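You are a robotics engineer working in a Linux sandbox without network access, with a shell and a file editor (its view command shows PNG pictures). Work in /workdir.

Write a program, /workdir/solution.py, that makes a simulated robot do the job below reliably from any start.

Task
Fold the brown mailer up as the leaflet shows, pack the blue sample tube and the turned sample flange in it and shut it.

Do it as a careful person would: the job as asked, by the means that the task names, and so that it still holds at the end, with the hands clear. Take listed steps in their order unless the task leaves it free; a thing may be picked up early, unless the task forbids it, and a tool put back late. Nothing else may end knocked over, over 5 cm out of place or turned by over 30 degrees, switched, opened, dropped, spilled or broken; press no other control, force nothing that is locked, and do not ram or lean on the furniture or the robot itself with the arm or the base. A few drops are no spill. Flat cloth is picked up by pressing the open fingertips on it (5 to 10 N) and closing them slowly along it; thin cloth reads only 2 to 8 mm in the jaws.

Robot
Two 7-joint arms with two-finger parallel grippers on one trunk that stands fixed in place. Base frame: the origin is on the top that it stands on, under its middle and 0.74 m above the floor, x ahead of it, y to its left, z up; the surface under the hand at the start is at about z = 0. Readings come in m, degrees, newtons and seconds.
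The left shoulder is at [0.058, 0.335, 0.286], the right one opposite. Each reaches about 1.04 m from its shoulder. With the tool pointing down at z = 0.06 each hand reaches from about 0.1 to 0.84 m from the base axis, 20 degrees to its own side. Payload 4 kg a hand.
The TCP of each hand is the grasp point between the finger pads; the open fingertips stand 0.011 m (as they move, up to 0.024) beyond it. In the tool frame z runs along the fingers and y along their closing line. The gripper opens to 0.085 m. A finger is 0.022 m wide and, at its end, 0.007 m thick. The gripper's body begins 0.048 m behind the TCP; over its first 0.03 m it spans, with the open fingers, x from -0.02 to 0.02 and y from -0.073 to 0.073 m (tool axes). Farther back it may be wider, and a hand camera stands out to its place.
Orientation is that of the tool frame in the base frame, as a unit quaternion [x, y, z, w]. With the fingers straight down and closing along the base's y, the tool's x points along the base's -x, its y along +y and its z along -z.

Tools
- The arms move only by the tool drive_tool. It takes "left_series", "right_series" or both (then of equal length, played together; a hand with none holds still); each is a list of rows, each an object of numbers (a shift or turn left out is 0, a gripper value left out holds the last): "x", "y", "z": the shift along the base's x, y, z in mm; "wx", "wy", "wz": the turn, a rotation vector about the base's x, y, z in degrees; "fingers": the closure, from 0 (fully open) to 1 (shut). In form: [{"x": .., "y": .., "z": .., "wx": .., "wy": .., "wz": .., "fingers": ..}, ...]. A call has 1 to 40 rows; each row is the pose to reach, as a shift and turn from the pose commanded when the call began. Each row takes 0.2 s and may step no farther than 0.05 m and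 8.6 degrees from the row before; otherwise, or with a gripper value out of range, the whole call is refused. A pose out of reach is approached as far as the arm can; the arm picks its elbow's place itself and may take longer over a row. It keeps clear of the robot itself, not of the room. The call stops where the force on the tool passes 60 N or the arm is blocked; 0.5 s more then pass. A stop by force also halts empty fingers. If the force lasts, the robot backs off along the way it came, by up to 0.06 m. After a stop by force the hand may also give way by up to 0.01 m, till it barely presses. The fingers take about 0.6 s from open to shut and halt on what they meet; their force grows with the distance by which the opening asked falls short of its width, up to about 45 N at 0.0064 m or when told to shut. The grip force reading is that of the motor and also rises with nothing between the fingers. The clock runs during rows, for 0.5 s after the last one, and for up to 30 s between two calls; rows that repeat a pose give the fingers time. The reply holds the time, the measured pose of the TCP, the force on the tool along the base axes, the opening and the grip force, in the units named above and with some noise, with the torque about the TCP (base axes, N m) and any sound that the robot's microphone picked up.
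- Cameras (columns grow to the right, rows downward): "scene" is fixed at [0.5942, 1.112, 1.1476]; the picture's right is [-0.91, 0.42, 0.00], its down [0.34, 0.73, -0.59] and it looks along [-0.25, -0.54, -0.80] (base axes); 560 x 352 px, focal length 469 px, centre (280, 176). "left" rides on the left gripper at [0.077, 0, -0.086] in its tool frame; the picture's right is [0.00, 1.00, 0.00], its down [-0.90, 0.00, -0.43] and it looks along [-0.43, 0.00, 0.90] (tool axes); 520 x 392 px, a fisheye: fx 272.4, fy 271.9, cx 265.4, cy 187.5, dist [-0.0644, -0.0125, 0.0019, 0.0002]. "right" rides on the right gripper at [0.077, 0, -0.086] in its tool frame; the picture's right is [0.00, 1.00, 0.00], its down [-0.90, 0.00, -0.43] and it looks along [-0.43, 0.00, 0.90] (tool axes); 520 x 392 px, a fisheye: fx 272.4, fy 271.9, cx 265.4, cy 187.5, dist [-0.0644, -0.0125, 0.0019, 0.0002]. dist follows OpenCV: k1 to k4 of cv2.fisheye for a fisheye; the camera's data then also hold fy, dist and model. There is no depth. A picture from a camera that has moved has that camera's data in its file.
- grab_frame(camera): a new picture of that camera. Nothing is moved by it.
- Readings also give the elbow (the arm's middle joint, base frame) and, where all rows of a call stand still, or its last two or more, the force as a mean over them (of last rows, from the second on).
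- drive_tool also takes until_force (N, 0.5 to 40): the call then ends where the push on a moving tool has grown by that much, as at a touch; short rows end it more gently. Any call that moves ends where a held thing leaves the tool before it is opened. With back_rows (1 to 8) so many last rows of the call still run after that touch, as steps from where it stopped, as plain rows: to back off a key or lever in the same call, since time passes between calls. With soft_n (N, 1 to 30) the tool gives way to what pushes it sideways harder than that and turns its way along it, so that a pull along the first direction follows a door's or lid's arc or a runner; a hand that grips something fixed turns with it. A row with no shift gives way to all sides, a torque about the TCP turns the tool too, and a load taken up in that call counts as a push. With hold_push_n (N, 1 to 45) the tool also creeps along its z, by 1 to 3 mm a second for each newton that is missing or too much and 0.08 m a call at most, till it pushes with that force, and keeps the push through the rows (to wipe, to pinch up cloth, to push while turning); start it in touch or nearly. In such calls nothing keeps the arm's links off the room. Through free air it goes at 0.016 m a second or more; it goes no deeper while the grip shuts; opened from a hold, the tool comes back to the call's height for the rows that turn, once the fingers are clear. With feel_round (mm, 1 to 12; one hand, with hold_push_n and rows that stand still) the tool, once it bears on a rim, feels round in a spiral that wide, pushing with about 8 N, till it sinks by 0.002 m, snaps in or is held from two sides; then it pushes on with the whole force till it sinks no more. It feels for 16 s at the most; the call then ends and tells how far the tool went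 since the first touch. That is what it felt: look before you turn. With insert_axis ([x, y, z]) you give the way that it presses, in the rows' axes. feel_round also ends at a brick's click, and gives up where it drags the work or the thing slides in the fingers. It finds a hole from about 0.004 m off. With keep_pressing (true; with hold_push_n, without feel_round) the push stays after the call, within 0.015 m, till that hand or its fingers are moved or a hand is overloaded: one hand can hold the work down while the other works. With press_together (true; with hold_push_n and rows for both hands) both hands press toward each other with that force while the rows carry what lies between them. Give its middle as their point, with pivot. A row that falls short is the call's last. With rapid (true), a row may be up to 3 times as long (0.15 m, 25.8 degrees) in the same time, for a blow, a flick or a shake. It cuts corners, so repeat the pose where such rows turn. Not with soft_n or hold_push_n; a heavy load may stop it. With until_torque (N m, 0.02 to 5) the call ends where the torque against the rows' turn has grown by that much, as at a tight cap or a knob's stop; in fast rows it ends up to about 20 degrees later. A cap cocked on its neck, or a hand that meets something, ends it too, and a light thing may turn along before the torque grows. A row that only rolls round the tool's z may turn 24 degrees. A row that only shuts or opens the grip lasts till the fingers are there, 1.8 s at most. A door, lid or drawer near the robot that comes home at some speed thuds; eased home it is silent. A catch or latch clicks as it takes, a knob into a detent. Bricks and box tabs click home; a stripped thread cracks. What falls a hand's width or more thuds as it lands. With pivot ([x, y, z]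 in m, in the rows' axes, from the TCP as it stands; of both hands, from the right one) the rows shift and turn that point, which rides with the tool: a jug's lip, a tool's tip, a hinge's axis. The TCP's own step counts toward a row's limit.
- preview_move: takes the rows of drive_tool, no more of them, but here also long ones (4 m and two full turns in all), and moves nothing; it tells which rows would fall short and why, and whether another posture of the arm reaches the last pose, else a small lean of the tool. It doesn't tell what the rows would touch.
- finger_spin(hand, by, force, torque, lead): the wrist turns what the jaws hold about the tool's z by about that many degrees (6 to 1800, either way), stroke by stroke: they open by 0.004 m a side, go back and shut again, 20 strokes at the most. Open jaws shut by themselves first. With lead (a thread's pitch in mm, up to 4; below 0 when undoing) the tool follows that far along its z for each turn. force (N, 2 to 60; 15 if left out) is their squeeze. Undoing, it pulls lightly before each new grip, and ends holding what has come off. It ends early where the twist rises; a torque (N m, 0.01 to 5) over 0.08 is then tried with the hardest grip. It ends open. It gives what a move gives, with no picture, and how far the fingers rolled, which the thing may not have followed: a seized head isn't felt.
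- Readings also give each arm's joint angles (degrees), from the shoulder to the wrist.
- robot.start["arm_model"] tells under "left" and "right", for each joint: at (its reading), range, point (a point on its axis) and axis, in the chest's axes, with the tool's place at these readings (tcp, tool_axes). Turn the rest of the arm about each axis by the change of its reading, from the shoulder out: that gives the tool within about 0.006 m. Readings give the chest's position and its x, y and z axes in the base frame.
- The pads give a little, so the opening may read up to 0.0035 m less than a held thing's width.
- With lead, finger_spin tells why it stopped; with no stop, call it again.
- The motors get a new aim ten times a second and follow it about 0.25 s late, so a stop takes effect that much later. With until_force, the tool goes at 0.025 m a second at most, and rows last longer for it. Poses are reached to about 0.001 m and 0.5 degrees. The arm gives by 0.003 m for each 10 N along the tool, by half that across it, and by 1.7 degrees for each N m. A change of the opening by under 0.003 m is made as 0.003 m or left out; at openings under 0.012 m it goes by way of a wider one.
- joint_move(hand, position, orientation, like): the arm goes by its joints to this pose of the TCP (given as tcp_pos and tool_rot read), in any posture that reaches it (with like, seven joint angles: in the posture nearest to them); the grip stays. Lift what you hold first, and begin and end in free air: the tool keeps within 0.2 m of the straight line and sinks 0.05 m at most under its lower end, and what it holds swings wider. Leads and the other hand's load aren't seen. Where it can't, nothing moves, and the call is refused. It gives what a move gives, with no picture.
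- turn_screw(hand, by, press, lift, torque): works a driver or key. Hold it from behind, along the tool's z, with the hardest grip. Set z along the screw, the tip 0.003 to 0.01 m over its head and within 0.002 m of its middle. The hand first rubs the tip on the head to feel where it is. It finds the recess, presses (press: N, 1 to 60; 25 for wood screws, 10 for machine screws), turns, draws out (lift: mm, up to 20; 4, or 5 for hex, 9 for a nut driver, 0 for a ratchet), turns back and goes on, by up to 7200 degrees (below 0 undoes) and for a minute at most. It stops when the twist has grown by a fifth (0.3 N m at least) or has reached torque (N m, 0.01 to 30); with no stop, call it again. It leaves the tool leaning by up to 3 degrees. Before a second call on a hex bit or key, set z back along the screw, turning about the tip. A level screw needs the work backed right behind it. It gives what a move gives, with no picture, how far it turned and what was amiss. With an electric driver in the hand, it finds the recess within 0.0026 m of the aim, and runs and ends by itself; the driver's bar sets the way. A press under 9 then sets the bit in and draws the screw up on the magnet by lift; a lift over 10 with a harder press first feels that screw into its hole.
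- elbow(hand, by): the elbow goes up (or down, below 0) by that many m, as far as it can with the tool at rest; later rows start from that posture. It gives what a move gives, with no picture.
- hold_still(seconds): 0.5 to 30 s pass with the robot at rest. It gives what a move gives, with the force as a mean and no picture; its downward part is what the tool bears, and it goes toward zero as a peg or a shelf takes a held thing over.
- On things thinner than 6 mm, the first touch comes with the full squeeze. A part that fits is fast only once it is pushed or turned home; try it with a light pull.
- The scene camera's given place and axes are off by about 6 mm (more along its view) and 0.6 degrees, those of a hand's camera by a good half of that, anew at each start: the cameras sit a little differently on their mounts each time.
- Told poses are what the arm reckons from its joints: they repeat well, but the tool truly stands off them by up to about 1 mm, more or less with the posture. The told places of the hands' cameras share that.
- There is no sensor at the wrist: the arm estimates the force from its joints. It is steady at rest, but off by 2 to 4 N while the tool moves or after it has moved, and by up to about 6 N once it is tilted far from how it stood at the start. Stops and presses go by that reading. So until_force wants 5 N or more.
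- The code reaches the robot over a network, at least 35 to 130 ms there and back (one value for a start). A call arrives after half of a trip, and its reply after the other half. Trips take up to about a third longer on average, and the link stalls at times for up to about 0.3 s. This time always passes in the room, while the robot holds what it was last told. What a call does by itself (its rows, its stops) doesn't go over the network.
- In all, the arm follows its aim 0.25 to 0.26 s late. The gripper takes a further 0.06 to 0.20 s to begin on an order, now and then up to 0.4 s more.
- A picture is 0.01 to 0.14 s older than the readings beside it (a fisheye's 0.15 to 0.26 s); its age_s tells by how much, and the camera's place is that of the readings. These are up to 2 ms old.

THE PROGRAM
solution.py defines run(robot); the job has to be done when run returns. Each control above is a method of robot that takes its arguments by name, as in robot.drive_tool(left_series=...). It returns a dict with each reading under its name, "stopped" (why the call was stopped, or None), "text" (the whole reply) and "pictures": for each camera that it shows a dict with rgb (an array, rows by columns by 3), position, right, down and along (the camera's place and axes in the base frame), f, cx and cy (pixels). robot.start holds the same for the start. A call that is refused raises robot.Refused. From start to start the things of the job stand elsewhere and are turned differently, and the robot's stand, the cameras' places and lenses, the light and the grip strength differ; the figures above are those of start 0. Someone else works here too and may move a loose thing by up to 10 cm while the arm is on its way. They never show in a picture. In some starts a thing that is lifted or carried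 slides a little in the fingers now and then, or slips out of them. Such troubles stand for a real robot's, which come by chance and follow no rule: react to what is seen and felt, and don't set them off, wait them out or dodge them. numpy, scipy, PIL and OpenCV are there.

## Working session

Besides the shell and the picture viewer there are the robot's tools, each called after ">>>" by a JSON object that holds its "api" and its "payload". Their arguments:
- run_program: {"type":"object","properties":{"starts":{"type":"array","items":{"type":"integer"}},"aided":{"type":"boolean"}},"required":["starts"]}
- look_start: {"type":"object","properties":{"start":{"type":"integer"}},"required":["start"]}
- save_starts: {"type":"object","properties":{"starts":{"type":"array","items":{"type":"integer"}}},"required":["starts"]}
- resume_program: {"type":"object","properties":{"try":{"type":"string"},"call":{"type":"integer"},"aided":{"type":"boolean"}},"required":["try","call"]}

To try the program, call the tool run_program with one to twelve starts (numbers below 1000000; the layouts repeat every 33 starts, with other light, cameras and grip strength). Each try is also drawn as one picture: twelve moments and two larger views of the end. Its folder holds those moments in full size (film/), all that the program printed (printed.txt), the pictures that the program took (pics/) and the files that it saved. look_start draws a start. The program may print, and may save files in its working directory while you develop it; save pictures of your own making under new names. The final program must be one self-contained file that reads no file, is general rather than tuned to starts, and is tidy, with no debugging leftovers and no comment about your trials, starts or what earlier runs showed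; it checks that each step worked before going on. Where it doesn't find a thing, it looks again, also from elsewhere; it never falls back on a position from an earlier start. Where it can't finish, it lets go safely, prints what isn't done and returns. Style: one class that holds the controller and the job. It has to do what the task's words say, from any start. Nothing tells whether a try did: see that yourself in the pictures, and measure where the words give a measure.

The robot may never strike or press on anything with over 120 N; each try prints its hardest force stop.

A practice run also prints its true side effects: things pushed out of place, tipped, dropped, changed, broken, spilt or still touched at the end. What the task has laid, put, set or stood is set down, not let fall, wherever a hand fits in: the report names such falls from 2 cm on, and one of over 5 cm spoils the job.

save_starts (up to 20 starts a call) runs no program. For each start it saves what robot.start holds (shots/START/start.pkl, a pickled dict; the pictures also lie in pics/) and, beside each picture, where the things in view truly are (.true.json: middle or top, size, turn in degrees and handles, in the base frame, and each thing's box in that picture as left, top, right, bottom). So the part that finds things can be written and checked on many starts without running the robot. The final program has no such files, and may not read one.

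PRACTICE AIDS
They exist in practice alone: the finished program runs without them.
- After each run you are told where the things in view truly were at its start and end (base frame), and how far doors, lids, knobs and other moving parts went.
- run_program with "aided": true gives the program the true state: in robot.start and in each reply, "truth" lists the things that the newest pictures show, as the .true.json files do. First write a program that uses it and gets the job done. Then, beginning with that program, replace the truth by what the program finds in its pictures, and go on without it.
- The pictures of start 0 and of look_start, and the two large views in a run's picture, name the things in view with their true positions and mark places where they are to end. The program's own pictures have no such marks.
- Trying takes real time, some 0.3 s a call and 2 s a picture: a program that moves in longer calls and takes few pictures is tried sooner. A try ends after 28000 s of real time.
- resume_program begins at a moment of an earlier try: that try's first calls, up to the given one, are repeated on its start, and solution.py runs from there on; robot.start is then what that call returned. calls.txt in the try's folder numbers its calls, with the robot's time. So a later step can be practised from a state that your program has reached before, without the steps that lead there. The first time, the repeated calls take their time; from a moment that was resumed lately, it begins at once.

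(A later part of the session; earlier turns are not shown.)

```bash
cd /workdir && cat src/e_plan.py
```

```text
    # ---- Where to do a fold

    def usable_holds(self, fold):
        """For each stroke of a fold: the holds that keep clear of it and of the card, with their clearance."""
        if id(fold) not in self.hold_lists:
            cloud = np.vstack([card_points(shape, 8) for shape in fold.shapes] + [UP[None]])
            card = cKDTree(cloud[cloud[:, 2] > 0.012])
            radii = hand_balls(0)[1]
            holders = np.array([key_balls(raised(hold, 0))[0] for hold in fold.holds])
            room = np.min([(card.query(holders + height * UP)[0] - radii).min(-1) for height in (0, 0.03, 0.07)], 0)
            room = np.where([hold.then is None for hold in fold.holds], room + 0.008, 1.0)
            lists = []
            for keys in fold.strokes:
                gaps = np.min([ball_gap(key_balls(key)[0], radii, holders, radii) for key in keys], 0) - 0.008
                lists.append([pair for pair in zip(fold.holds, np.minimum(room, gaps)) if pair[1] > 0.01])
            self.hold_lists[id(fold)] = (fold, lists)
        return self.hold_lists[id(fold)][1]

    def card_slack(self, poses, shapes):
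        """Clearance of the mailer in some shapes, at many poses. Flat card passes under the trunk."""
        cloud = np.vstack([card_points(shape, 30, filled=False) for shape in shapes])
        cloud = cloud[np.unique(np.round(cloud / 0.025), axis=0, return_index=True)[1]]
        floor = np.array([[x, y, 0] for x in (-0.1, 0.1) for y in (-0.06, 0.06)])
        slack = self.table_margin(placed(poses, floor)).min(-1) - 0.01
        for part in np.array_split(np.flatnonzero(slack > -0.03), 1 + len(poses) // 3000):
            points = placed(poses[part], cloud)
            slack[part] = np.minimum(slack[part], self.room_distance(points).min(-1))
            if (cloud[:, 2] > 0.004).any():
                slack[part] = np.minimum(slack[part], self.trunk_distance(points[:, cloud[:, 2] > 0.004]).min(-1))
        return slack

    @staticmethod
    def footprint(shapes, keys=()):
        """A search tree of the places, in the mailer's frame, where card or fingers come near the table."""
        cloud = np.vstack([card_points(shape, 15) for shape in shapes] + [key_balls(key)[0] for key in keys])
        return cKDTree(cloud[cloud[:, 2] < 0.045, :2])

    def item_slack(self, poses, footprint, items=None):
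        """Clearance of a footprint from the things to pack, at many poses of the mailer."""
        slack = np.ones(len(poses))
        for name, pose in (self.items if items is None else items).items():
            half, radius = ITEM_SIZES[name]
            for point in placed(pose, np.outer([-half, 0, half], [1, 0, 0])):
                offset = np.einsum("ni,nij->nj", point - poses * [1, 1, 0], spin(poses[:, 2]))
                slack = np.minimum(slack, footprint.query(offset[:, :2])[0] - radius - 0.01)
        return slack

    def fold_slack(self, fold, poses, enough=0.03):
        """For each pose of the mailer: the best slack for a fold and the (hand, keys, hold) that give it."""
        base = self.card_slack(poses, fold.shapes)
        best, choice = np.zeros(len(poses)), np.full(len(poses), None)
        for keys, holds in zip(fold.strokes, self.usable_holds(fold)):
            for worker in HANDS:
                live = np.flatnonzero(np.minimum(base, enough) > best + 0.002)
                slack, roll, trail = base[live], None, []
                for index, key in enumerate(keys):
                    if not len(live):
                        break
                    position, rot = tool_pose(poses[live], key)
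                    angles, room, balls, radii = self.reach(worker, position, rot, key.gap)
                    if key.then == "touch":
                        room = np.minimum(room, self.table_margin(position) - 0.015)
                    if roll is not None:
                        room[np.abs(angles[:, 5] - roll) > np.pi] = -1
                    if index % 3 == 1 or key.then:
                        trail.append(balls[:, 8:].astype(np.float32))
                    keep = np.minimum(slack, room) > best[live]
                    live, slack, roll = live[keep], np.minimum(slack, room)[keep], angles[keep, 5]
                    trail = [part[keep] for part in trail]
                for hold, clear in holds:
                    todo = np.flatnonzero(np.minimum(np.minimum(slack, clear), enough) > best[live] + 0.002)
                    if not len(todo):
                        continue
                    room = np.minimum(slack[todo], clear)
                    for key in (withdrawn(hold, 65) if hold.then == "grip" else raised(hold, 70), hold):
                        _, more, balls, radii = self.reach(OTHER[worker], *tool_pose(poses[live[todo]], key), key.gap)
                        keep = np.minimum(room, more) > best[live[todo]]
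                        todo, room, balls = todo[keep], np.minimum(room, more)[keep], balls[keep].astype(np.float32)
                    for part in trail:
                        room = np.minimum(room, ball_gap(part[todo], radii[8:], balls[:, 8:], radii[8:]) - 0.008)
                    for index, value in zip(live[todo], room):
                        if value > best[index]:
                            best[index], choice[index] = value, (worker, keys, hold)
        return best, choice

    @staticmethod
    def handles():
        """Ways to pinch the standing front wall, upright ones first."""
        return [Key((x, -60, 34), attitude((camera, 0), (lean, -2)), 44, 15, "grip")
                for lean in (0, 15, -15, 28, -28) for x in (40, -40) for camera in (1, -1)]

    def handle_slack(self, hand, key, poses):
        return np.minimum(*(self.reach(hand, *tool_pose(poses, k), k.gap)[1] for k in (key, withdrawn(key, 65))))

    def cell(self, poses):
        """Indices of the grid poses nearest to some poses."""
        where = np.round(local(self.table, poses * [1, 1, 0])[..., :2] / GRID_STEP).astype(int)
        turn_index = np.round(poses[..., 2] / (2 * np.pi) * GRID[2]).astype(int)
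        return np.ravel_multi_index((where[..., 0] + GRID[0] // 2, where[..., 1] + GRID[1] // 2, turn_index),
                                    GRID, mode=("clip", "clip", "wrap"))

    def survey(self, folds):
        """For a grid of mailer poses, find how much slack each fold has and where the mailer can be led."""
        cells = np.indices(GRID).reshape(3, -1).T
        self.grid = placed(self.table, (cells - np.array(GRID) // 2) * [GRID_STEP, GRID_STEP, 0])
        self.grid[:, 2] = cells[:, 2] * 2 * np.pi / GRID[2]
        edges = []
        for step in ((1, 0, 0), (0, 1, 0), (1, 1, 0), (1, -1, 0), (0, 0, 1)):
            target = np.ravel_multi_index((cells + step).T, GRID, mode=("clip", "clip", "wrap"))
            edges.append((np.arange(len(cells)), target, np.full(len(cells), 0.5 * np.linalg.norm(step))))
        self.edges = [np.concatenate(part) for part in zip(*edges)]
        held = np.zeros(len(self.grid), bool)
        near = self.card_slack(self.grid, [FOLDED]) > 0
        for key in self.handles()[::3]:
            for hand in HANDS:
                todo = np.flatnonzero(near & ~held)
                held[todo] = self.handle_slack(hand, key, self.grid[todo]) > 0.005
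        near &= np.max([np.linalg.norm(self.grid[:, :2] - shoulder[:2], axis=1)
                        for shoulder in self.shoulder.values()], axis=0) < 0.95
        self.stages, self.push_ways = [], self.pushes()
        for fold in folds:
            slack, free = np.zeros(len(self.grid)), np.zeros(len(self.grid))
            slack[near] = self.fold_slack(fold, self.grid[near])[0]
            movable = held if fold.shapes[0] else np.ones(len(self.grid), bool)
            free[movable] = self.card_slack(self.grid[movable], fold.shapes[:1])
            self.stages.append(Stage(slack, free, self.footprint(fold.shapes, fold.strokes[0]),
                                     self.footprint(fold.shapes[:1])))

    @staticmethod
    def risk(slack):
        """The cost, in seconds, of working with little slack."""
        return np.where(slack > 0.003, 80 * np.clip(1 - slack / 0.028, 0, 1) ** 2, np.inf)

    def plan(self, first, item_cost):
        """For each fold from the first on: the cost of the rest if it is done at a grid pose, the cost if
        the mailer may be moved before, and the next grid pose on that way."""
        count, rest, policies = len(self.grid), 0.0, []
        for stage in self.stages[:first - 1 if first else None:-1]:
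            here = rest + self.risk(stage.slack)
            live = np.flatnonzero(np.isfinite(here))
            here[live] += np.where(self.item_slack(self.grid[live], stage.busy) < 0.02, item_cost, 0)
            toll = np.where(stage.free > 0.008, np.where(stage.free > 0.025, 1.0, 4.0), np.inf)
            live = np.flatnonzero(np.isfinite(toll))
            toll[live] += np.where(self.item_slack(self.grid[live], stage.covered) < 0.012, item_cost / 10, 0)
            start, end, weight = self.edges
            weight = np.r_[weight * (toll[start] + toll[end]) / 2, here + 1]
            start, end = np.r_[start, np.full(count, count)], np.r_[end, np.arange(count)]
            usable = np.isfinite(weight) & (start != end)
            graph = sparse.csr_matrix((weight[usable], (start[usable], end[usable])), (count + 1, count + 1))
            moved, onward = dijkstra(graph, False, count, return_predecessors=True)
            policies.insert(0, Policy(here, moved[:count] + REGRIP, onward[:count]))
            rest = np.minimum(here, moved[:count] + REGRIP)
        return policies

    def lead_way(self, stage, policy, shape, start):
        """Mailer poses, close together, that lead from a pose to where a fold is best done."""
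        nearby = np.unique(self.cell(start + np.mgrid[-2:3, -2:3, -2:3].reshape(3, -1).T * [0.025, 0.025, 0.15]))
        offsets = self.grid[nearby] - start
        offsets[:, 2] = 0.25 * wrap(offsets[:, 2])
        cost = policy.moved[nearby] + 150 * np.linalg.norm(offsets, axis=1)
        if not np.isfinite(cost.min()):
            raise Failed("there is no way to lead the mailer to where the next fold can be done")
        cells = [nearby[cost.argmin()]]
        while policy.onward[cells[-1]] < len(self.grid):
            cells.append(policy.onward[cells[-1]])
        corners = np.vstack([start, self.grid[cells]])

        def slack(poses):
            return np.minimum(self.card_slack(poses, [shape]), self.item_slack(poses, stage.covered))

        room, way, index = slack(corners), [start[None]], 0
        while index < len(corners) - 1:
            for goal in range(len(corners) - 1, index, -1):
                poses = between(way[-1][-1], corners[goal])
                if goal == index + 1 or (np.isfinite(policy.moved[self.cell(poses[3:])]).all() and
                                         slack(poses).min() >= min(room[index:goal + 1].min(), 0.02) - 0.002):
                    break
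            way.append(poses[1:])
            index = goal
        return np.vstack(way)

    # ---- Moving the mailer

    def lead(self, way):
        """Slide the mailer along a way by its front wall, changing grips where needed."""
        while len(way) > 1:
            options = []
            for order, key in enumerate(self.handles()):
                for hand in HANDS:
                    roll = self.joints(hand, *tool_pose(way, key))[0][:, 5]
                    slack = self.handle_slack(hand, key, way)
                    good = np.cumprod((slack > 0) & (np.abs(np.diff(roll, prepend=roll[0])) < 1)).sum()
                    if good > 1:
                        options.append((good + 100 * min(slack[:good].min(), 0.02) - 0.02 * order, good, hand, key))
            if not options:
                raise Failed("no hand can lead the mailer on")
            _, good, hand, key = max(options, key=lambda option: option[0])
            self.approach(hand, [withdrawn(key, 65), key], way[:good])
            self.take_hold(hand, key, 0)
            if not 0.7 < self.opening(hand) < 8:
                raise Failed("the front wall is not between the fingers")
            goals = tool_pose(way[np.r_[2:good:2, good - 1]], key._replace(gap=0))
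            if not self.drive({hand: [(position, rot, 0, 0.03) for position, rot in zip(*goals)]}):
                raise Failed("the mailer is stuck")
            self.pose, way = way[good - 1], way[good - 1:]
            self.let_go(key)

    @staticmethod
    def pushes():
        """Ways to move the flat blank, as (keys, direction, steps of the blank, steps of the hand).

        Pushed square at an edge, it slides in the way that costs the least friction work. Rubbed on
        top, it follows the fingertips half way, since they grip it no better than the table does.
        """
        edges = [((x, -121.5), 90, 76, (-20, 0, 20) if x == 0 else (0,)) for x in (-50, 0, 50)]
        edges.append(((0, 293), -90, 76, (-20, 0, 20)))
        for side in (1, -1):
            inward = 90 + 90 * side
            edges += [((side * 238, 0), inward, 52, (-15, 15)), ((side * 143, 190), inward, 22, (0,)),
                      ((side * 152, -84), inward, 20, (0,)), ((side * 204, -54.5), 90 + 2.3 * side, 40, (0,)),
                      ((side * 204, 54.5), -90 - 2.3 * side, 40, (0,))]
        support, pushes = card_points({}, 15)[:, :2], []
        for point, inward, gap, offsets in edges:
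            normal, along = heading(inward), heading(inward + 90)
            keys = [Key((*(point - 11 * normal), 0), attitude(camera * normal), gap) for camera in (1, -1)]
            for offset in offsets:
                contact = (point + offset * along) / 1000
                swing = (support - contact) @ [[0, 1], [-1, 0]]
                drift, rate = optimize.fmin(
                    lambda twist: np.linalg.norm(normal + twist[0] * along + twist[1] * swing, axis=1).sum(),
                    (0.1, 0.5), disp=False)
                step = 0.02 * np.r_[normal + drift * along - rate * contact @ [[0, 1], [-1, 0]], rate]
                step[:2] = spin(step[2] / 2)[:2, :2] @ step[:2]
                steps = [np.zeros(3)]
                for _ in range(11):
                    steps.append(composed(steps[-1], step))
                pushes.append((keys, normal, np.array(steps), np.array(steps)))
        for direction in range(0, 360, 45):
            steps = np.outer(0.018 * np.arange(6), [*heading(direction), 0])
            keys = [Key((*(-45 * heading(direction)), CARD), attitude(heading(camera), lean * heading(camera)))
                    for lean in (0, 20) for camera in range(0, 360, 90)]
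            pushes.append((keys, None, steps, 2 * steps))
        return pushes

    def possible_pushes(self, starts):
        """Every push that a hand can make from some poses, as (start's index, cost, push)."""
        found = {}
        for number, (keys, inward, steps, hand_steps) in enumerate(self.push_ways):
            ways, tracks = composed(starts[:, None], steps), composed(starts[:, None], hand_steps)
            card = self.card_slack(ways.reshape(-1, 3), [{}]).reshape(len(starts), -1)
            items = self.item_slack(ways.reshape(-1, 3), self.stages[0].covered).reshape(len(starts), -1)
            for key, hand in ((key, hand) for key in keys for hand in HANDS):
                position, rot = tool_pose(tracks, key)
                angles, slack, balls, radii = self.reach(hand, position, rot, key.gap)
                slack = np.minimum(slack, self.table_margin(position) - 0.05)
                slack[:, 0] -= 0.012
                good = ((slack > 0.003) & (card >= np.minimum(card[:, :1] - 0.001, 0.025))
                        & (np.abs(angles[..., 5] - angles[:, :1, 5]) < 2.5))
                toll = ((items < np.minimum(items[:, :1] - 0.001, 0.025))
                        | ((self.item_distance(balls) - radii).min(-1) < 0.025))
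                cost = REGRIP + np.arange(len(steps)) + ITEM_COST * np.maximum.accumulate(toll, axis=1)
                cost += 300 * np.maximum(0.025 - np.minimum.accumulate(slack, axis=1), 0)
                for row, step in np.argwhere(np.cumprod(good, axis=1)[:, 1:]) + [0, 1]:
                    if cost[row, step] < found.get((number, row, step), (0, np.inf))[1]:
                        found[number, row, step] = (row, cost[row, step], Push(
                            hand, key, inward, ways[row, :step + 1], tracks[row, :step + 1]))
        return list(found.values())

    def push_plan(self, fold, policy):
        """The best series of pushes toward a pose for the first fold that leaves room for error."""
        beam, best = [(0.0, self.pose, [])], (np.inf, [])
        for _ in range(6):
            moves = self.possible_pushes(np.array([pose for _, pose, _ in beam]))
            if not moves:
                break
            costs = np.array([beam[row][0] + cost for row, cost, _ in moves])
            series = [beam[row][2] + [push] for row, _, push in moves]
            ends = np.array([push.way[-1] for _, _, push in moves])
            error = np.array([0.014 + 0.0012 * len(push.way) for _, _, push in moves])[:, None, None]
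            around = self.cell(ends[:, None] + np.r_[np.zeros((1, 3)), np.eye(3), -np.eye(3)] * error * [1, 1, 4])
            moved = policy.moved[around[:, 0]]
            done = costs + np.minimum(policy.here[around], moved[:, None] + 120).mean(1)
            tried = np.argsort(done)[:40]
            done = done[tried] + self.risk(self.fold_slack(fold, ends[tried])[0]) / 2
            if done.min() < best[0]:
                best = (done.min(), series[tried[done.argmin()]])
            order = np.argsort(costs + moved)
            order = order[np.sort(np.unique(self.cell(ends[order]) // 2, return_index=True)[1])]
            beam = [(costs[i], ends[i], series[i]) for i in order[:40] if costs[i] + moved[i] + 10 < best[0]]
            if not beam:
                break
        return best[1]

    def push(self, hand, key, inward, way, track):
        """Move the flat blank along a way, with the fingertips on the table at its edge or on top of it."""
        start = key if inward is None else key._replace(tip=key.tip - np.r_[14 * inward, 0])
        self.approach(hand, [raised(start, 50), key], track)
        if inward is None:
            self.move(hand, tool_pose(self.pose, raised(key, 8))[0])
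            self.press(hand, 14)
        else:
            self.stroke(hand, [start._replace(pace=10, then="touch")])
        height = self.aim[hand][0][2] + 0.0005 * (inward is not None)
        goals = [(np.r_[position[:2], height], rot, key.gap, 0.02) for position, rot in zip(*tool_pose(track, key))]
        if not self.drive({hand: goals}):
            raise Failed("the blank is stuck")
        self.pose = track[-1]
        self.stroke(hand, [raised(start, 3), raised(start, 60)._replace(pace=40)])
        self.pose = way[-1]

    def sweeps(self, index, policies, pose):
        """Where the mailer will probably be if a fold is done at a pose, as (poses, footprint) for all that follows."""
        swept = [(pose[None], self.stages[index].busy)]
        for stage, policy in zip(self.stages[index + 1:], policies[1:]):
            cells = [self.cell(pose)]
            if policy.moved[cells[0]] < policy.here[cells[0]]:
                while policy.onward[cells[-1]] < len(self.grid):
                    cells.append(policy.onward[cells[-1]])
                swept.append((self.grid[cells], stage.covered))
                pose = self.grid[cells[-1]]
            swept.append((pose[None], stage.busy))
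        return swept

    def ready(self, fold, stage, policies, patience):
        """The (hand, keys, hold) for a fold if the mailer is best left where it is for it."""
        (slack,), (choice,) = self.fold_slack(fold, self.pose[None])
        cell = self.cell(self.pose)
        rest = min(policies[1].here[cell], policies[1].moved[cell], 1e4) if policies[1:] else 0.0
        if self.item_slack(self.pose[None], stage.busy)[0] < 0.008:
            rest += ITEM_COST
        return choice if self.risk(slack) + rest < policies[0].moved[cell] + patience else None

    def bring(self, index, fold):
        """Move the mailer till a fold can be done; returns the working hand, its keys and the hold."""
        stage, flat, pushes = self.stages[index], not fold.shapes[0], []
        for attempt in range(16):
            self.locate()
            policies = self.plan(index, ITEM_COST)
            choice = self.ready(fold, stage, policies, 20 * attempt + 30 * flat)
            if choice:
                swept = [(self.pose[None], stage.busy)]
            elif flat:
                pushes = self.push_plan(fold, policies[0])
                if not pushes:
                    break
                swept = [(push.way, self.footprint([{}], [push.key])) for push in pushes]
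            else:
                swept = [(self.lead_way(stage, policies[0], fold.shapes[0], self.pose), stage.covered)]
            blocking = [name for name in self.items if self.blocks(name, *swept[0])]
            if blocking:
                self.put_aside(blocking[0], swept + self.sweeps(index, policies, swept[-1][0][-1]))
            elif choice:
                return choice
            elif flat:
                self.push(*pushes[0])
            else:
                self.lead(swept[0][0])
        raise Failed(f"the mailer cannot be brought to where its {fold.name} can be folded")

    def blocks(self, name, poses, footprint):
        """Whether a thing to pack lies in the way of a footprint that goes through some poses."""
        slack = self.item_slack(poses, footprint, {name: self.items[name]})
        return slack.min() < 0.008 and (len(slack) == 1 or slack.min() < slack[0] - 0.001)
```

```bash
cd /workdir && cat src/f_items.py dev.py x.py build.py sub.py; cat fake.py
```

```text
    # ---- The things to pack

    @staticmethod
    def item_grip(name, lean):
        """The key, in a thing's own frame, at which the fingers hold it across its middle."""
        rot = attitude((1, 0), (lean, 0))
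        height = 3 + 11 * abs(rot[2, 0])
        return Key(np.array([0, 0, 10]) + rot[:, 2] * (height - 10) / rot[2, 2], rot, ITEM_WIDTHS[name], 10)

    def grip_slack(self, hand, name, key, poses, spare):
        """Slack for holding a thing at many poses, with the fingers some mm wider than it."""
        slack = []
        for height in (0.0, 0.07):
            position, rot = tool_pose(poses, key)
            slack.append(self.reach(hand, position + height * UP, rot, key.gap + spare)[1])
        return np.minimum(*slack)

    def open_slack(self, name, key, poses, spare):
        """Clearance of the open hand at a thing from the standing card and from the other thing."""
        position, rot = tool_pose(poses, key)
        centres, radii = hand_balls(key.gap + spare)
        balls = position[:, None] + centres @ np.swapaxes(rot, -1, -2)
        cloud = np.vstack([placed(self.pose, card_points(self.shape, 10)), 9 * UP])
        others = {other: pose for other, pose in self.items.items() if other != name}
        return (np.minimum(cKDTree(cloud[cloud[:, 2] > 0.008]).query(balls)[0],
                           self.item_distance(balls, others)) - radii).min(-1) + 0.008

    def best_transfer(self, name, targets, costs, inside):
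        """(hand, key, pose as gripped, target) for taking a thing to one of some poses, or None."""
        turns = np.arange(0, 360, 180 if name == "tube" else 20)
        starts = self.items[name] + np.outer(np.radians(turns), UP)
        best = (np.inf, None)
        for lean in (0, 12, -12, 25, -25, 40, -40):
            key = self.item_grip(name, lean)
            room = self.open_slack(name, key, starts, 26)
            target_room = self.open_slack(name, key, targets, 8) + 0.02 * inside
            for hand in HANDS:
                first = self.risk(np.minimum(self.grip_slack(hand, name, key, starts, 26), 2 * room))
                last = self.risk(np.minimum(self.grip_slack(hand, name, key, targets, 8), target_room)) + costs
                cost = first.min() + last.min() + abs(lean) * (1.0 if inside else 0.3)
                if cost < best[0]:
                    best = (cost, (hand, key, starts[first.argmin()], targets[last.argmin()]))
        return best[1]

    def transfer(self, name, targets, costs, inside=False):
        """Pick a thing up and set it down at one of some poses. False if that has to be tried again."""
        choice = self.best_transfer(name, targets, costs, inside)
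        if choice is None:
            raise Failed(f"no hand can take the {name} to where it has to go")
        hand, key, start, target = choice
        spare = key._replace(gap=key.gap + 26)
        position, rot = tool_pose(start, spare)
        self.approach(hand, [raised(spare, 70), spare], start[None], start)
        if self.refind(name, hand):
            start = self.items[name] + wrap(start - self.items[name]) * (UP if name == "flange" else 0)
            if name == "tube" and abs(wrap(start[2] - choice[2][2])) > np.pi / 2:
                start = start + np.pi * UP
            if np.linalg.norm((start - choice[2])[:2]) > 0.015 or abs(wrap(start[2] - choice[2][2])) > 0.2:
                return False
        else:
            return False
        position, rot = tool_pose(start, key)
        self.drive({hand: [(*tool_pose(start, raised(spare, 30)), spare.gap, 0.03),
                           (*tool_pose(start, spare), spare.gap, 0.01),
                           (position, rot, key.gap + 4, 0.006)]})
        self.move(hand, gap=key.gap - 8)
        self.move(hand, position + 0.03 * UP, pace=0.01)
        if abs(self.opening(hand) - key.gap + 1) > 5:
            self.move(hand, position + 0.003 * UP, pace=0.01)
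            return self.release(hand, spare.gap, False)
        half, radius = ITEM_SIZES[name]
        body = np.outer(np.linspace(-half, half, 5), [1, 0, 0]) + 0.01 * UP
        self.load = hand, (placed(start, body) - position) @ rot, np.full(5, radius)
        del self.items[name]
        try:
            return self.set_down(hand, name, key, target, inside)
        finally:
            self.load = None

    def set_down(self, hand, name, key, target, inside):
        position, rot = tool_pose(target, key)
        position = position + inside * CARD / 1000 * UP
        self.approach(hand, [raised(key._replace(gap=self.gap[hand]), 85 if inside else 30), key], target[None], target)
        self.move(hand, position + 0.012 * UP, pace=0.015)
        self.move(hand, position - 0.0015 * UP, pace=0.004)
        self.items[name], self.load = target, None
        return self.release(hand, key.gap + 8, True)

    def release(self, hand, gap, outcome):
        self.move(hand, gap=gap)
        self.move(hand, self.aim[hand][0] + 0.08 * UP, pace=0.025)
        return outcome

    def put_aside(self, name, swept):
        """Set a thing down on a free spot of the table that the mailer will not come near."""
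        spots = self.grid.reshape(*GRID, 3)[:, :, ::3].reshape(-1, 3)
        middles = spots * [1, 1, 0]
        others = {other: pose for other, pose in self.items.items() if other != name}
        reach = sum(ITEM_SIZES[name])
        room = np.minimum.reduce([self.table_margin(middles), self.room_distance(middles) - 0.02,
                                  self.trunk_distance(middles) - 0.03, self.item_distance(middles, others) - 0.03]) - reach
        nearness = np.full(len(spots), np.inf)
        for poses, footprint in [(self.pose[None], self.footprint([self.shape]))] + swept:
            cloud = np.vstack(placed(poses, np.pad(footprint.data[::3], ((0, 0), (0, 1)))))
            distance = cKDTree(cloud).query(middles, distance_upper_bound=0.2)[0] - reach
            room = np.minimum(room, distance + 0.03) if nearness[0] == np.inf else room
            nearness = np.minimum(nearness, np.minimum(distance, 0.2))
        good = (room > 0.03) & (nearness > min(0.04, nearness[room > 0.03].max(initial=0) - 0.01))
        costs = (60 * np.linalg.norm(spots[:, :2] - self.items[name][:2], axis=1)
                 + 400 * np.maximum(0.12 - nearness, 0) + 400 * np.maximum(0.08 - room, 0))
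        self.transfer(name, spots[good], costs[good])

    def pack(self, name):
        """Lay the tube aslant in one half of the mailer, or the flange beside it."""
        side = 1
        places = [(-0.028 * side, 0.0, np.radians(-35 * side + flip)) for flip in (0, 180)] if name == "tube" else \
            [(0.022 * side, 0.022, np.radians(flip)) for flip in (0, 180)]
        return self.transfer(name, composed(self.pose, np.array(places)), np.zeros(len(places)), True)
import pickle, time
np.set_printoptions(precision=3,suppress=True,linewidth=200)
SHORT={'front wall':'front','back wall':'back','lid':'lid','tuck flap':'tuck','left front ear':'front ear-','right front ear':'front ear+','left back ear':'back ear-','right back ear':'back ear+','left outer wall':'outer-','left wall top':'top-','left inner wall':'inner-','right outer wall':'outer+','right wall top':'top+','right inner wall':'inner+','left lid wing':'wing-','right lid wing':'wing+'}
ABBR=lambda k:''.join(w[0] for w in k.rstrip('+-').split())+(k[-1] if k[-1] in '+-' else '') if k not in('tuck','lid') else k
L=lambda v:','.join(str(int(x)) for x in np.round(v))
class Dev(MailerJob):
    def __init__(s,robot,table=(0.35,-0.05,0.)):
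        if 'arm_model' not in robot.start:
            robot.start['arm_model']=ARM_MODEL
        super().__init__(robot); s.th={}; s.note(robot.start); s.table=np.array(table); s.ncall=0; s.trace=False; s.said=[]
        for h in HANDS: s.gap[h]=min(OPEN,max(0,s.opening(h)))
    def note(s,rep):
        for t in rep.get('truth') or []: s.th[t['name']]=t
    def call(s,control,**kw):
        r=super().call(control,**kw); s.note(r); s.ncall+=1
        with open('log.txt','a') as f:
            f.write(f"{s.ncall} {control} t{r['clock']} {[ (k,len(v)) for k,v in kw.items() if k.endswith('series')]} stop={r['stopped']}\n")
            for h in HANDS:
                if h+'_series' in kw or control!='drive_tool': f.write(f"    {h} {r[h+'_tcp_pos']} {r[h+'_tool_rot']} q{r[h+'_joint angles']} F{r[h+'_wrist_force']} op{r[h+'_opening']} ff{r[h+'_finger_force']}\n")
            if 'brown mailer' in s.th: f.write('    '+s.state()+'\n')
        extra=[l for l in r['text'].splitlines() if any(w in l.lower() for w in('click','thud','sound','crack','stop'))]
        if extra: print('   !!',r['clock'],' | '.join(extra)[:200])
        return r
    def tpose(s,n): t=s.th[n]; return np.array([*t['centre'][:2],np.radians(t['yaw'])])
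    def angles(s): return {v:s.th['brown mailer '+k]['now'] for k,v in SHORT.items() if 'brown mailer '+k in s.th}
    def sync(s):
        s.pose=s.tpose('brown mailer')
        if 'leaflet' in s.th: s.leaflet=s.tpose('leaflet')
    def state(s):
        m=s.th['brown mailer']
        return f"[{m['centre'][0]:.3f} {m['centre'][1]:.3f} {m['centre'][2]:.3f} {m['yaw']} t{m.get('tilt')}] "+' '.join(f"{ABBR(k)}={v:.0f}" for k,v in s.angles().items() if abs(v)>=2 or k[:3] in('out','top','inn') and s.trace)
    def tip(s,h):
        p,R=s.measured(h); return local(s.pose,p+R[:,2]*tip_reach(max(0,s.opening(h)))/1000)*1000
    def say(s,h,txt=''):
        now=s.state().split(); new=[w for w in now if w not in s.said]; s.said=now
        print(f"{s.ncall}",txt,L(s.tip(h)),'op%.0f'%s.opening(h),'F',L(s.force(h)@spin(s.pose[2])),'H%.0f'%s.force(OTHER[h])[2],' '.join(new))
    def snap(s,cam='scene'):
        r=s.robot.grab_frame(camera=cam); s.note(r); s.ncall+=1; return r['pictures'][cam]
ARM_MODEL={'left': {'at': [7.13, 23.69, -30.42, 92.24, 12.74, 67.53, 139.65], 'range': [[-175.0, 175.0], [-126.0, 126.0], [-175.0, 175.0], [2.0, 145.0], [-175.0, 175.0], [-117.0, 117.0], [-175.0, 175.0]], 'point': [[0.06, 0.33, -0.1283], [0.0607, 0.3353, 0.0], [0.1453, 0.3312, 0.1927], [0.2256, 0.3156, 0.3866], [0.3688, 0.1859, 0.3083], [0.4434, 0.1224, 0.2678], [0.4433, 0.1223, 0.1004]], 'axis': [[0.0, 0.0, -1.0], [0.1241, 0.9923, 0.0], [0.3987, -0.0499, 0.9157], [0.5671, 0.7981, -0.2034], [0.7046, -0.598, -0.382], [0.6472, 0.7623, 0.0003], [0.0004, 0.0001, -1.0]], 'slides': [False, False, False, False, False, False, False], 'tcp': [0.4434, 0.1223, -0.0417], 'tool_axes': [[-1.0, -0.0004, -0.0004], [-0.0004, 1.0, 0.0001], [0.0004, 0.0001, -1.0]]}, 'right': {'at': [121.11, -31.62, 74.22, 100.91,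 30.32, 88.72, 129.78], 'range': [[-175.0, 175.0], [-126.0, 126.0], [-175.0, 175.0], [2.0, 145.0], [-175.0, 175.0], [-117.0, 117.0], [-175.0, 175.0]], 'point': [[0.06, -0.33, -0.1283], [0.0646, -0.3272, 0.0], [0.1271, -0.4184, 0.1792], [0.1799, -0.5092, 0.3616], [0.3091, -0.3456, 0.3604], [0.3768, -0.2641, 0.3581], [0.3768, -0.2639, 0.1907]], 'axis': [[0.0, 0.0, 1.0], [-0.8561, -0.5167, 0.0], [-0.2709, 0.4488, -0.8516], [-0.6563, 0.5611, 0.5045], [-0.6402, -0.7679, 0.0212], [-0.7681, 0.6403, -0.0003], [-0.001, -0.0007, 1.0]], 'slides': [False, False, False, False, False, False, False], 'tcp': [0.377, -0.2638, 0.0486], 'tool_axes': [[-1.0, 0.0006, -0.001], [0.0006, 1.0, 0.0007], [0.001, 0.0007, -1.0]]}}
def _setup(s,table=(0.35,-0.05,0.),leaflet=(0.579,-0.062,-87),clutter=[(0.52,0.5,0.04)]):
    s.table=np.array(table); s.leaflet=np.array([leaflet[0],leaflet[1],np.radians(leaflet[2])]); s.clutter=clutter
    s.items={k:s.tpose(n) for k,n in (('tube','blue sample tube'),('flange','turned sample flange')) if n in s.th}
    s.sync()
Dev.setup=_setup
def _locate(s):
    old=s.pose.copy(); s.sync(); d=s.pose-old
    print(s.ncall,'locate: off',(d[:2]*1000).round(),np.degrees(wrap(d[2])).round(1),s.state())
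Dev.locate=_locate
def _stroke(s,hand,keys):
    if not s.trace or len(keys)<4: return MailerJob.stroke(s,hand,keys)
    drive=s.drive; n=[0]
    def one(ways,**o):
        for h,w in ways.items():
            for g in w:
                ok=drive({h:[g]},**o); n[0]+=1
                s.say(h,f"k{n[0]}{np.round(local(s.pose,g[0]+g[1][:,2]*tip_reach(g[2])/1000)*1000).astype(int).tolist()}".replace(' ',''))
                if not ok: return False
        return True
    s.drive=one
    try: MailerJob.stroke(s,hand,keys)
    finally: del s.drive
Dev.stroke=_stroke
def _go(j,ks,trace=(),folds=None):
    folds=folds or j.folds()
    j.shape=folds[ks[0]].shapes[0]
    for k in ks:
        j.trace=k in trace; sl,ch=j.fold_slack(folds[k],j.pose[None])
        if sl[0]<0.012:
            if not hasattr(j,'stages'): j.survey(folds)
            w,keys,hold=j.bring(k,folds[k])
        else: w,keys,hold=ch[0]
        print(j.ncall,folds[k].name,w,'slack',sl,L(keys[0].tip),'hold',L(hold.tip),L(hold.rot[:,0]*100),L(hold.rot[:,2]*100))
        j.perform(folds[k],w,keys,hold); j.locate()
Dev.go=_go
def _folds(j):
    folds=[j.front_fold({})]; folds.append(j.back_fold(folds[-1].shapes[-1]))
    for g in (-1,1):
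        for s in (1,-1): folds.append(j.ear_fold(folds[-1].shapes[-1],s,g))
    for s in (1,-1): folds.append(j.side_fold(folds[-1].shapes[-1],s))
    return folds
Dev.folds=_folds
NAMES={'tube':'blue sample tube','flange':'turned sample flange'}
def _refind(s,name,hand):
    s.items[name]=s.tpose(NAMES[name]); return True
Dev.refind=_refind
for _n in ('push','lead','put_aside','pack'):
    def _w(s,*a,_n=_n):
        print(s.ncall,f"t{s.reading['clock']:.0f}",_n,[x if isinstance(x,str) or x is None else x[-1] for x in a if isinstance(x,str) or x is None or (isinstance(x,np.ndarray) and x.ndim==2)]); return getattr(MailerJob,_n)(s,*a)
    setattr(Dev,_n,_w)
def run(robot):
    j=Dev(robot); j.setup(); j.items['flange']=np.array([0.051,-0.65,0]); j.items['tube']=np.array([0.227,0.211,np.radians(-104)])
    j.go([0,1,2,3,4,5,7],trace=(1,7))
import sys,glob
# usage: build.py [devfile]  -> solution.py
parts=[open(f).read().rstrip('\n') for f in sorted(glob.glob('src/[a-y]_*.py'))]
txt=parts[0]+'\n\n\n'+'\n\n'.join(parts[1:])+'\n'
open('lib.py','w').write(txt)
if len(sys.argv)>1:
    for f in sys.argv[1:]: txt+='\n\n'+open(f).read()
    open('solution.py','w').write(txt)
def sub(f,a,b,n=1):
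    t=open(f).read(); assert t.count(a)>=1,(f,a); open(f,'w').write(t.replace(a,b) if n==0 else t.replace(a,b,n))
def cut(f,a,b,new):
    t=open(f).read(); i=t.index(a); k=t.index(b,i) if b else len(t); open(f,'w').write(t[:i]+new+t[k:])
"""kinematic stand-in for offline planning tests"""
from off import *
from kin import Arm
class Fake:
    class Refused(Exception): pass
    def __init__(s,i):
        s.start=pickle.load(open(f'shots/{i}/start.pkl','rb')); st=s.start
        s.arm={h:Arm(st['arm_model'][h],np.array(st['chest position'])) for h in HANDS}
        s.q={h:np.radians(st[h+'_joint angles']) for h in HANDS}
        s.cmd={h:(np.array(st[h+'_tcp_pos']),Rotation.from_quat(st[h+'_tool_rot']).as_matrix()) for h in HANDS}
        s.gap={h:85. for h in HANDS}; s.t=0; s.width=0; s.worst=0; s.job=None; s.warn=[]
    def ik(s,h,p,R,n=3):
        a=s.arm[h]; q=s.q[h]
        for _ in range(n):
            x,Q,P,A=a.fk(q); e=np.r_[p-x,Rotation.from_matrix(R@Q.T).as_rotvec()]; J=np.r_[np.cross(A,x-P).T,A.T]
            q=q+J.T@np.linalg.solve(J@J.T+1e-6*np.eye(6),e)
        over=np.maximum(q-a.lim[:,1],a.lim[:,0]-q)
        if over.max()>0: s.warn.append((round(s.t),h,int(over.argmax())+1,round(np.degrees(over.max()))))
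        s.q[h]=q
    def reply(s):
        r={'clock':s.t,'stopped':None,'text':''}
        for h in HANDS:
            p,R=s.cmd[h]; deep=max(0,0.002+0.011*abs(R[2,0])-(p+R[:,2]*tip_reach(s.gap[h])/1000)[2])
            r[h+'_tcp_pos']=p+deep*UP*0; r[h+'_tool_rot']=Rotation.from_matrix(R).as_quat(); r[h+'_wrist_force']=[0,0,3000*deep]
            r[h+'_opening']=max(s.gap[h],s.width)/1000; r[h+'_finger_force']=20.; r[h+'_joint angles']=np.degrees(s.q[h]); r[h+'_elbow']=s.arm[h].fk(s.q[h])[2][3]
        return r
    def drive_tool(s,**kw):
        for h in HANDS:
            rows=kw.get(h+'_series')
            if not rows: continue
            assert 1<=len(rows)<=40; p0,R0=s.cmd[h]
            for r in rows:
                p=p0+np.array([r['x'],r['y'],r['z']])/1000; R=Rotation.from_rotvec([r['wx'],r['wy'],r['wz']],degrees=True).as_matrix()@R0
                assert np.linalg.norm(p-s.cmd[h][0])<=0.05 and Rotation.from_matrix(R@s.cmd[h][1].T).magnitude()<=np.radians(8.6)
                s.ik(h,p,R,2); s.cmd[h]=(p,R); s.gap[h]=85*(1-r['fingers'])
            n=len(rows)
        s.t+=0.2*n+0.6; return s.reply()
    def hold_still(s,seconds): s.t+=seconds; return s.reply()
    def canon(s,h):
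        a=s.job.joints(h,*s.cmd[h])[0]; side=1 if h=='left' else -1
        s.q[h]=np.array([-side*a[0],a[1],0,a[2],-side*a[3],a[4],side*a[5]]); s.ik(h,*s.cmd[h])
    def elbow(s,hand,by): s.canon(hand); s.t+=1.5; return s.reply()
    def joint_move(s,hand,position,orientation,like): s.canon(hand); s.t+=6; return s.reply()
class Off(MailerJob):
    verbose=True
    def log(s,*a):
        if s.verbose: print(f't{s.robot.t:.0f}',*a,flush=True)
    def locate(s): pass
    def refind(s,name,hand): s.robot.width=ITEM_WIDTHS[name]; return True
    def release(s,*a): s.robot.width=0; return super().release(*a)
    def push(s,h,k,i,w,t): s.log('push' if i is not None else 'rub',h,np.round(k.tip),w[-1]); super().push(h,k,i,w,t); s.pose=s.pose+s.random.normal(size=3)*[0.001,0.001,0.003]*len(w)*1.2
    def lead(s,w): s.log('lead',w[-1]); super().lead(w)
    def set_down(s,h,n,k,t,i): s.log('set',n,h,k.rot[:,2],t); return super().set_down(h,n,k,t,i)
def make(i,table,clutter=()):
    r=Fake(i); j=Off(r); r.job=j; th=truth(i)
    P=lambda n:np.array([*th[n]['centre'][:2],np.radians(th[n]['yaw'])])
    j.leaflet=P('leaflet'); j.pose=P('brown mailer'); j.table=np.array(table); j.clutter=list(clutter)
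    j.items={k:P(n) for k,n in (('tube','blue sample tube'),('flange','turned sample flange')) if n in th}
    for h in HANDS: j.straighten(h)
    return j
```

```bash
cd /workdir && ls; ls runs | tail -8; ls v | head -50; tail -60 runs/030_start20/printed.txt
```

```text
base.py
build.py
cam.py
dev.py
fake.py
job.py
kin.py
lay.py
lib.py
mont.py
off.py
pics
prof
runs
shots
solution.py
src
start0
sub.py
t0.py
t1.py
t2.py
t3.py
t4.py
tbl.py
v
x.py
023_start20
024_start20
025_start20
026_start20
027_start20
028_start20
029_start20
030_start20
a.png
b.png
53 k16[-40,62,185] -40,62,184 op0 F -1,3,1 H22 b=81 tuck=17
54 k17[-40,160,172] -40,160,172 op0 F -1,1,0 H22 b=55 lid=8 tuck=16
55 k18[-40,255,129] -41,254,128 op0 F 0,1,1 H22 b=33 lid=5
56 k19[-40,245,54] -41,245,53 op0 F -2,2,0 H21 
57 k20[-40,210,8] -41,210,7 op0 F -2,2,0 H21 b=34
58 k21[-40,140,19] -41,140,19 op0 F -1,2,0 H22 b=53 lid=7 tuck=15
59 k22[-40,100,30] -40,99,29 op0 F -2,2,-1 H22 -0.351 b=67 lid=9
60 k23[-40,86,39] -41,86,39 op0 F -2,2,-1 H22 b=73
61 k24[-40,70,44] -41,73,42 op0 F -1,6,1 H22 b=86 lid=5
62 k25[-40,50,40] -41,53,40 op0 F -2,7,2 H21 b=110 lid=4 tuck=14
63 k26[-40,36,31] -41,41,34 op0 F 0,13,10 H22 [0.383 b=127 lid=-19
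64 k27[-40,25,17] -41,31,25 op0 F 2,15,23 H21 -0.350 b=142 lid=-43 be-=-12 be+=-12
66 k28[-40,54,41] -41,54,41 op0 F 0,1,1 H22 b=108 lid=-24 tuck=11 be-=-10 be+=-10
67 k29[-40,110,49] -41,110,49 op0 F -1,0,1 H22 -0.351 b=86 lid=-23
68 k30[-40,170,59] -41,171,59 op0 F -1,1,2 H21 b=78
   !! 262.2 stopped in row 3 (left hand): the held thing left the tool; the commanded pose is now the measured one
71 locate: off [2. 0.] 1.0 [0.382 -0.350 0.002 151.0 t0] f=85 b=78 lid=-23 tuck=11 fe-=-13 fe+=-13 be-=-10 be+=-10 o-=0 i-=0 o+=0 t+=-0 i+=0
71 front ear+ left slack [0.028] 180,-94,75 hold -35,-5,3 0,-97,26 0,-26,-97
89 locate: off [ 0. -1.] 1.0 [0.382 -0.351 0.002 152.0 t0] f=78 b=77 lid=-23 tuck=11 fe-=-13 fe+=79 be-=-10 be+=-10
89 locate: off [0. 0.] 0.0 [0.382 -0.351 0.002 152.0 t0] f=78 b=77 lid=-23 tuck=11 fe-=-13 fe+=79 be-=-10 be+=-10
89 t315 lead [array([ 0.38 , -0.32 ,  1.571])]
98 locate: off [1. 0.] 0.0 [0.381 -0.320 0.002 90.0 t0] f=85 b=74 lid=-23 tuck=11 fe-=-13 fe+=79 be-=-10 be+=-10
98 front ear- right slack [0.004] -180,-94,75 hold 35,-5,3 0,-97,26 0,-26,-97
113 locate: off [0. 0.] 0.0 [0.381 -0.320 0.002 90.0 t0] f=80 b=74 lid=-23 tuck=11 fe-=78 fe+=79 be-=-10 be+=-10
113 back ear+ left slack [0.022] 179,102,72 hold -35,-5,3 0,-97,-26 0,26,-97
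129 locate: off [ 3. -9.] 2.0 [0.384 -0.329 0.002 92.0 t0] f=80 b=76 lid=-23 tuck=11 fe-=78 fe+=79 be-=-10 be+=72
129 back ear- right slack [0.026] -179,102,72 hold 35,-5,3 0,-97,26 0,-26,-97
142 locate: off [1. 8.] -2.0 [0.385 -0.321 0.002 90.0 t0] f=80 b=77 lid=-24 tuck=11 fe-=78 fe+=79 be-=73 be+=71
142 locate: off [0. 0.] 0.0 [0.385 -0.321 0.002 90.0 t0] f=80 b=77 lid=-24 tuck=11 fe-=78 fe+=79 be-=73 be+=71 o-=0 i-=0 o+=0 t+=0 i+=0
142 side wall- right slack [0.01] -258,-2,30 hold 62,-5,3 100,0,0 0,0,-100
150 k1[-258,-2,-2] -258,-3,0 op0 F 0,1,6 H18 [0.385 -0.321 90.0 f=80 b=77 lid=-24 fe-=78 fe+=79 be-=73 be+=71 t+=0
151 k2[-238,-2,-1] -240,-3,0 op0 F -7,1,2 H18 
152 k3[-238,-2,-1] -243,-3,0 op0 F -11,2,2 H19 
153 k4[-237,-2,11] -241,-3,12 op0 F -9,0,0 H18 o-=-0 i-=6
154 k5[-232,-2,29] -235,-3,30 op0 F -9,0,2 H19 i-=14
155 k6[-221,-2,44] -223,-3,46 op0 F -6,2,2 H18 i-=31
156 k7[-207,-2,52] -210,-3,55 op0 F -6,-2,4 H18 i-=48
157 k8[-253,-2,48] -253,-3,48 op0 F 0,0,1 H18 o-=0 i-=20
158 k9[-256,-2,2] -256,-3,1 op0 F -2,1,2 H18 
159 k10[-234,-2,3] -235,-3,3 op0 F -5,1,2 H18 o-=-0 i-=28
160 k11[-222,-2,20] -222,-3,21 op0 F -2,0,0 H19 o-=6 i-=32
161 k12[-210,-2,43] -210,-2,44 op0 F -2,-1,-2 H18 o-=12 i-=35
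162 k13[-190,-2,69] -190,-3,69 op0 F -4,-1,-1 H19 o-=25 i-=39
163 k14[-169,-2,85] -169,-3,85 op0 F -3,0,-1 H18 o-=39
164 k15[-144,-2,99] -144,-3,98 op0 F -3,-1,0 H18 -0.322 b=75 fe-=80 be-=76 o-=54 i-=38
165 k16[-116,-2,104] -116,-3,104 op0 F -3,-1,1 H19 f=79 b=72 fe-=84 be-=82 o-=70 i-=36
166 k17[-88,-2,101] -87,-3,101 op0 F -3,0,1 H18 fe-=89 be-=88 o-=86
167 k18[-70,-2,85] -70,-4,86 op0 F -4,-1,2 H18 fe-=103 be-=98 o-=93 i-=48
168 k19[-62,-2,67] -62,-3,68 op0 F -2,-1,4 H18 fe-=100 be-=96 o-=92 i-=74
169 k20[-98,-2,67] -98,-3,68 op77 F 0,1,4 H18 fe-=78 be-=73 o-=36 i-=88
170 k21[-97,-2,49] -99,-3,53 op79 F -6,2,9 H18 b=73 be-=67 o-=26 i-=106
171 k22[-83,-2,45] -89,-3,61 op52 F -12,6,33 H17 f=80 b=71 fe-=115 be-=118 o-=48 i-=105
172 k23[-88,-2,35] -99,-4,53 op49 F -18,7,37 H17 f=86 b=70 fe-=153 be-=135 o-=59 i-=102
173 k24[-95,-2,29] -94,-4,35 op51 F 0,-1,7 H18 f=84 b=67 fe-=85 be-=125 o-=64 i-=100
174 k25[-100,-2,27] -100,-4,33 op52 F -1,-1,6 H18 b=65 fe-=84 be-=116 o-=59 i-=101
   !! 488.4 stopped in row 1 (right hand): the held thing left the tool; the commanded pose is now the measured one
176 k26[-100,-2,27] -100,-4,30 op53 F -2,-2,6 H2 be-=115
176 k27[-100,-2,27] -100,-4,30 op53 F -2,-2,6 H2 
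177 k28[-100,-2,84] -101,-3,84 op41 F 0,1,1 H2 -0.321 89.0 fe-=80 be-=75 o-=44 i-=85
178 locate: off [ 0. -3.] -1.0 [0.385 -0.321 0.002 89.0 t0] f=84 b=65 lid=-24 tuck=11 fe-=80 fe+=79 be-=75 be+=71 o-=42 i-=85 o+=0 t+=0 i+=0
```

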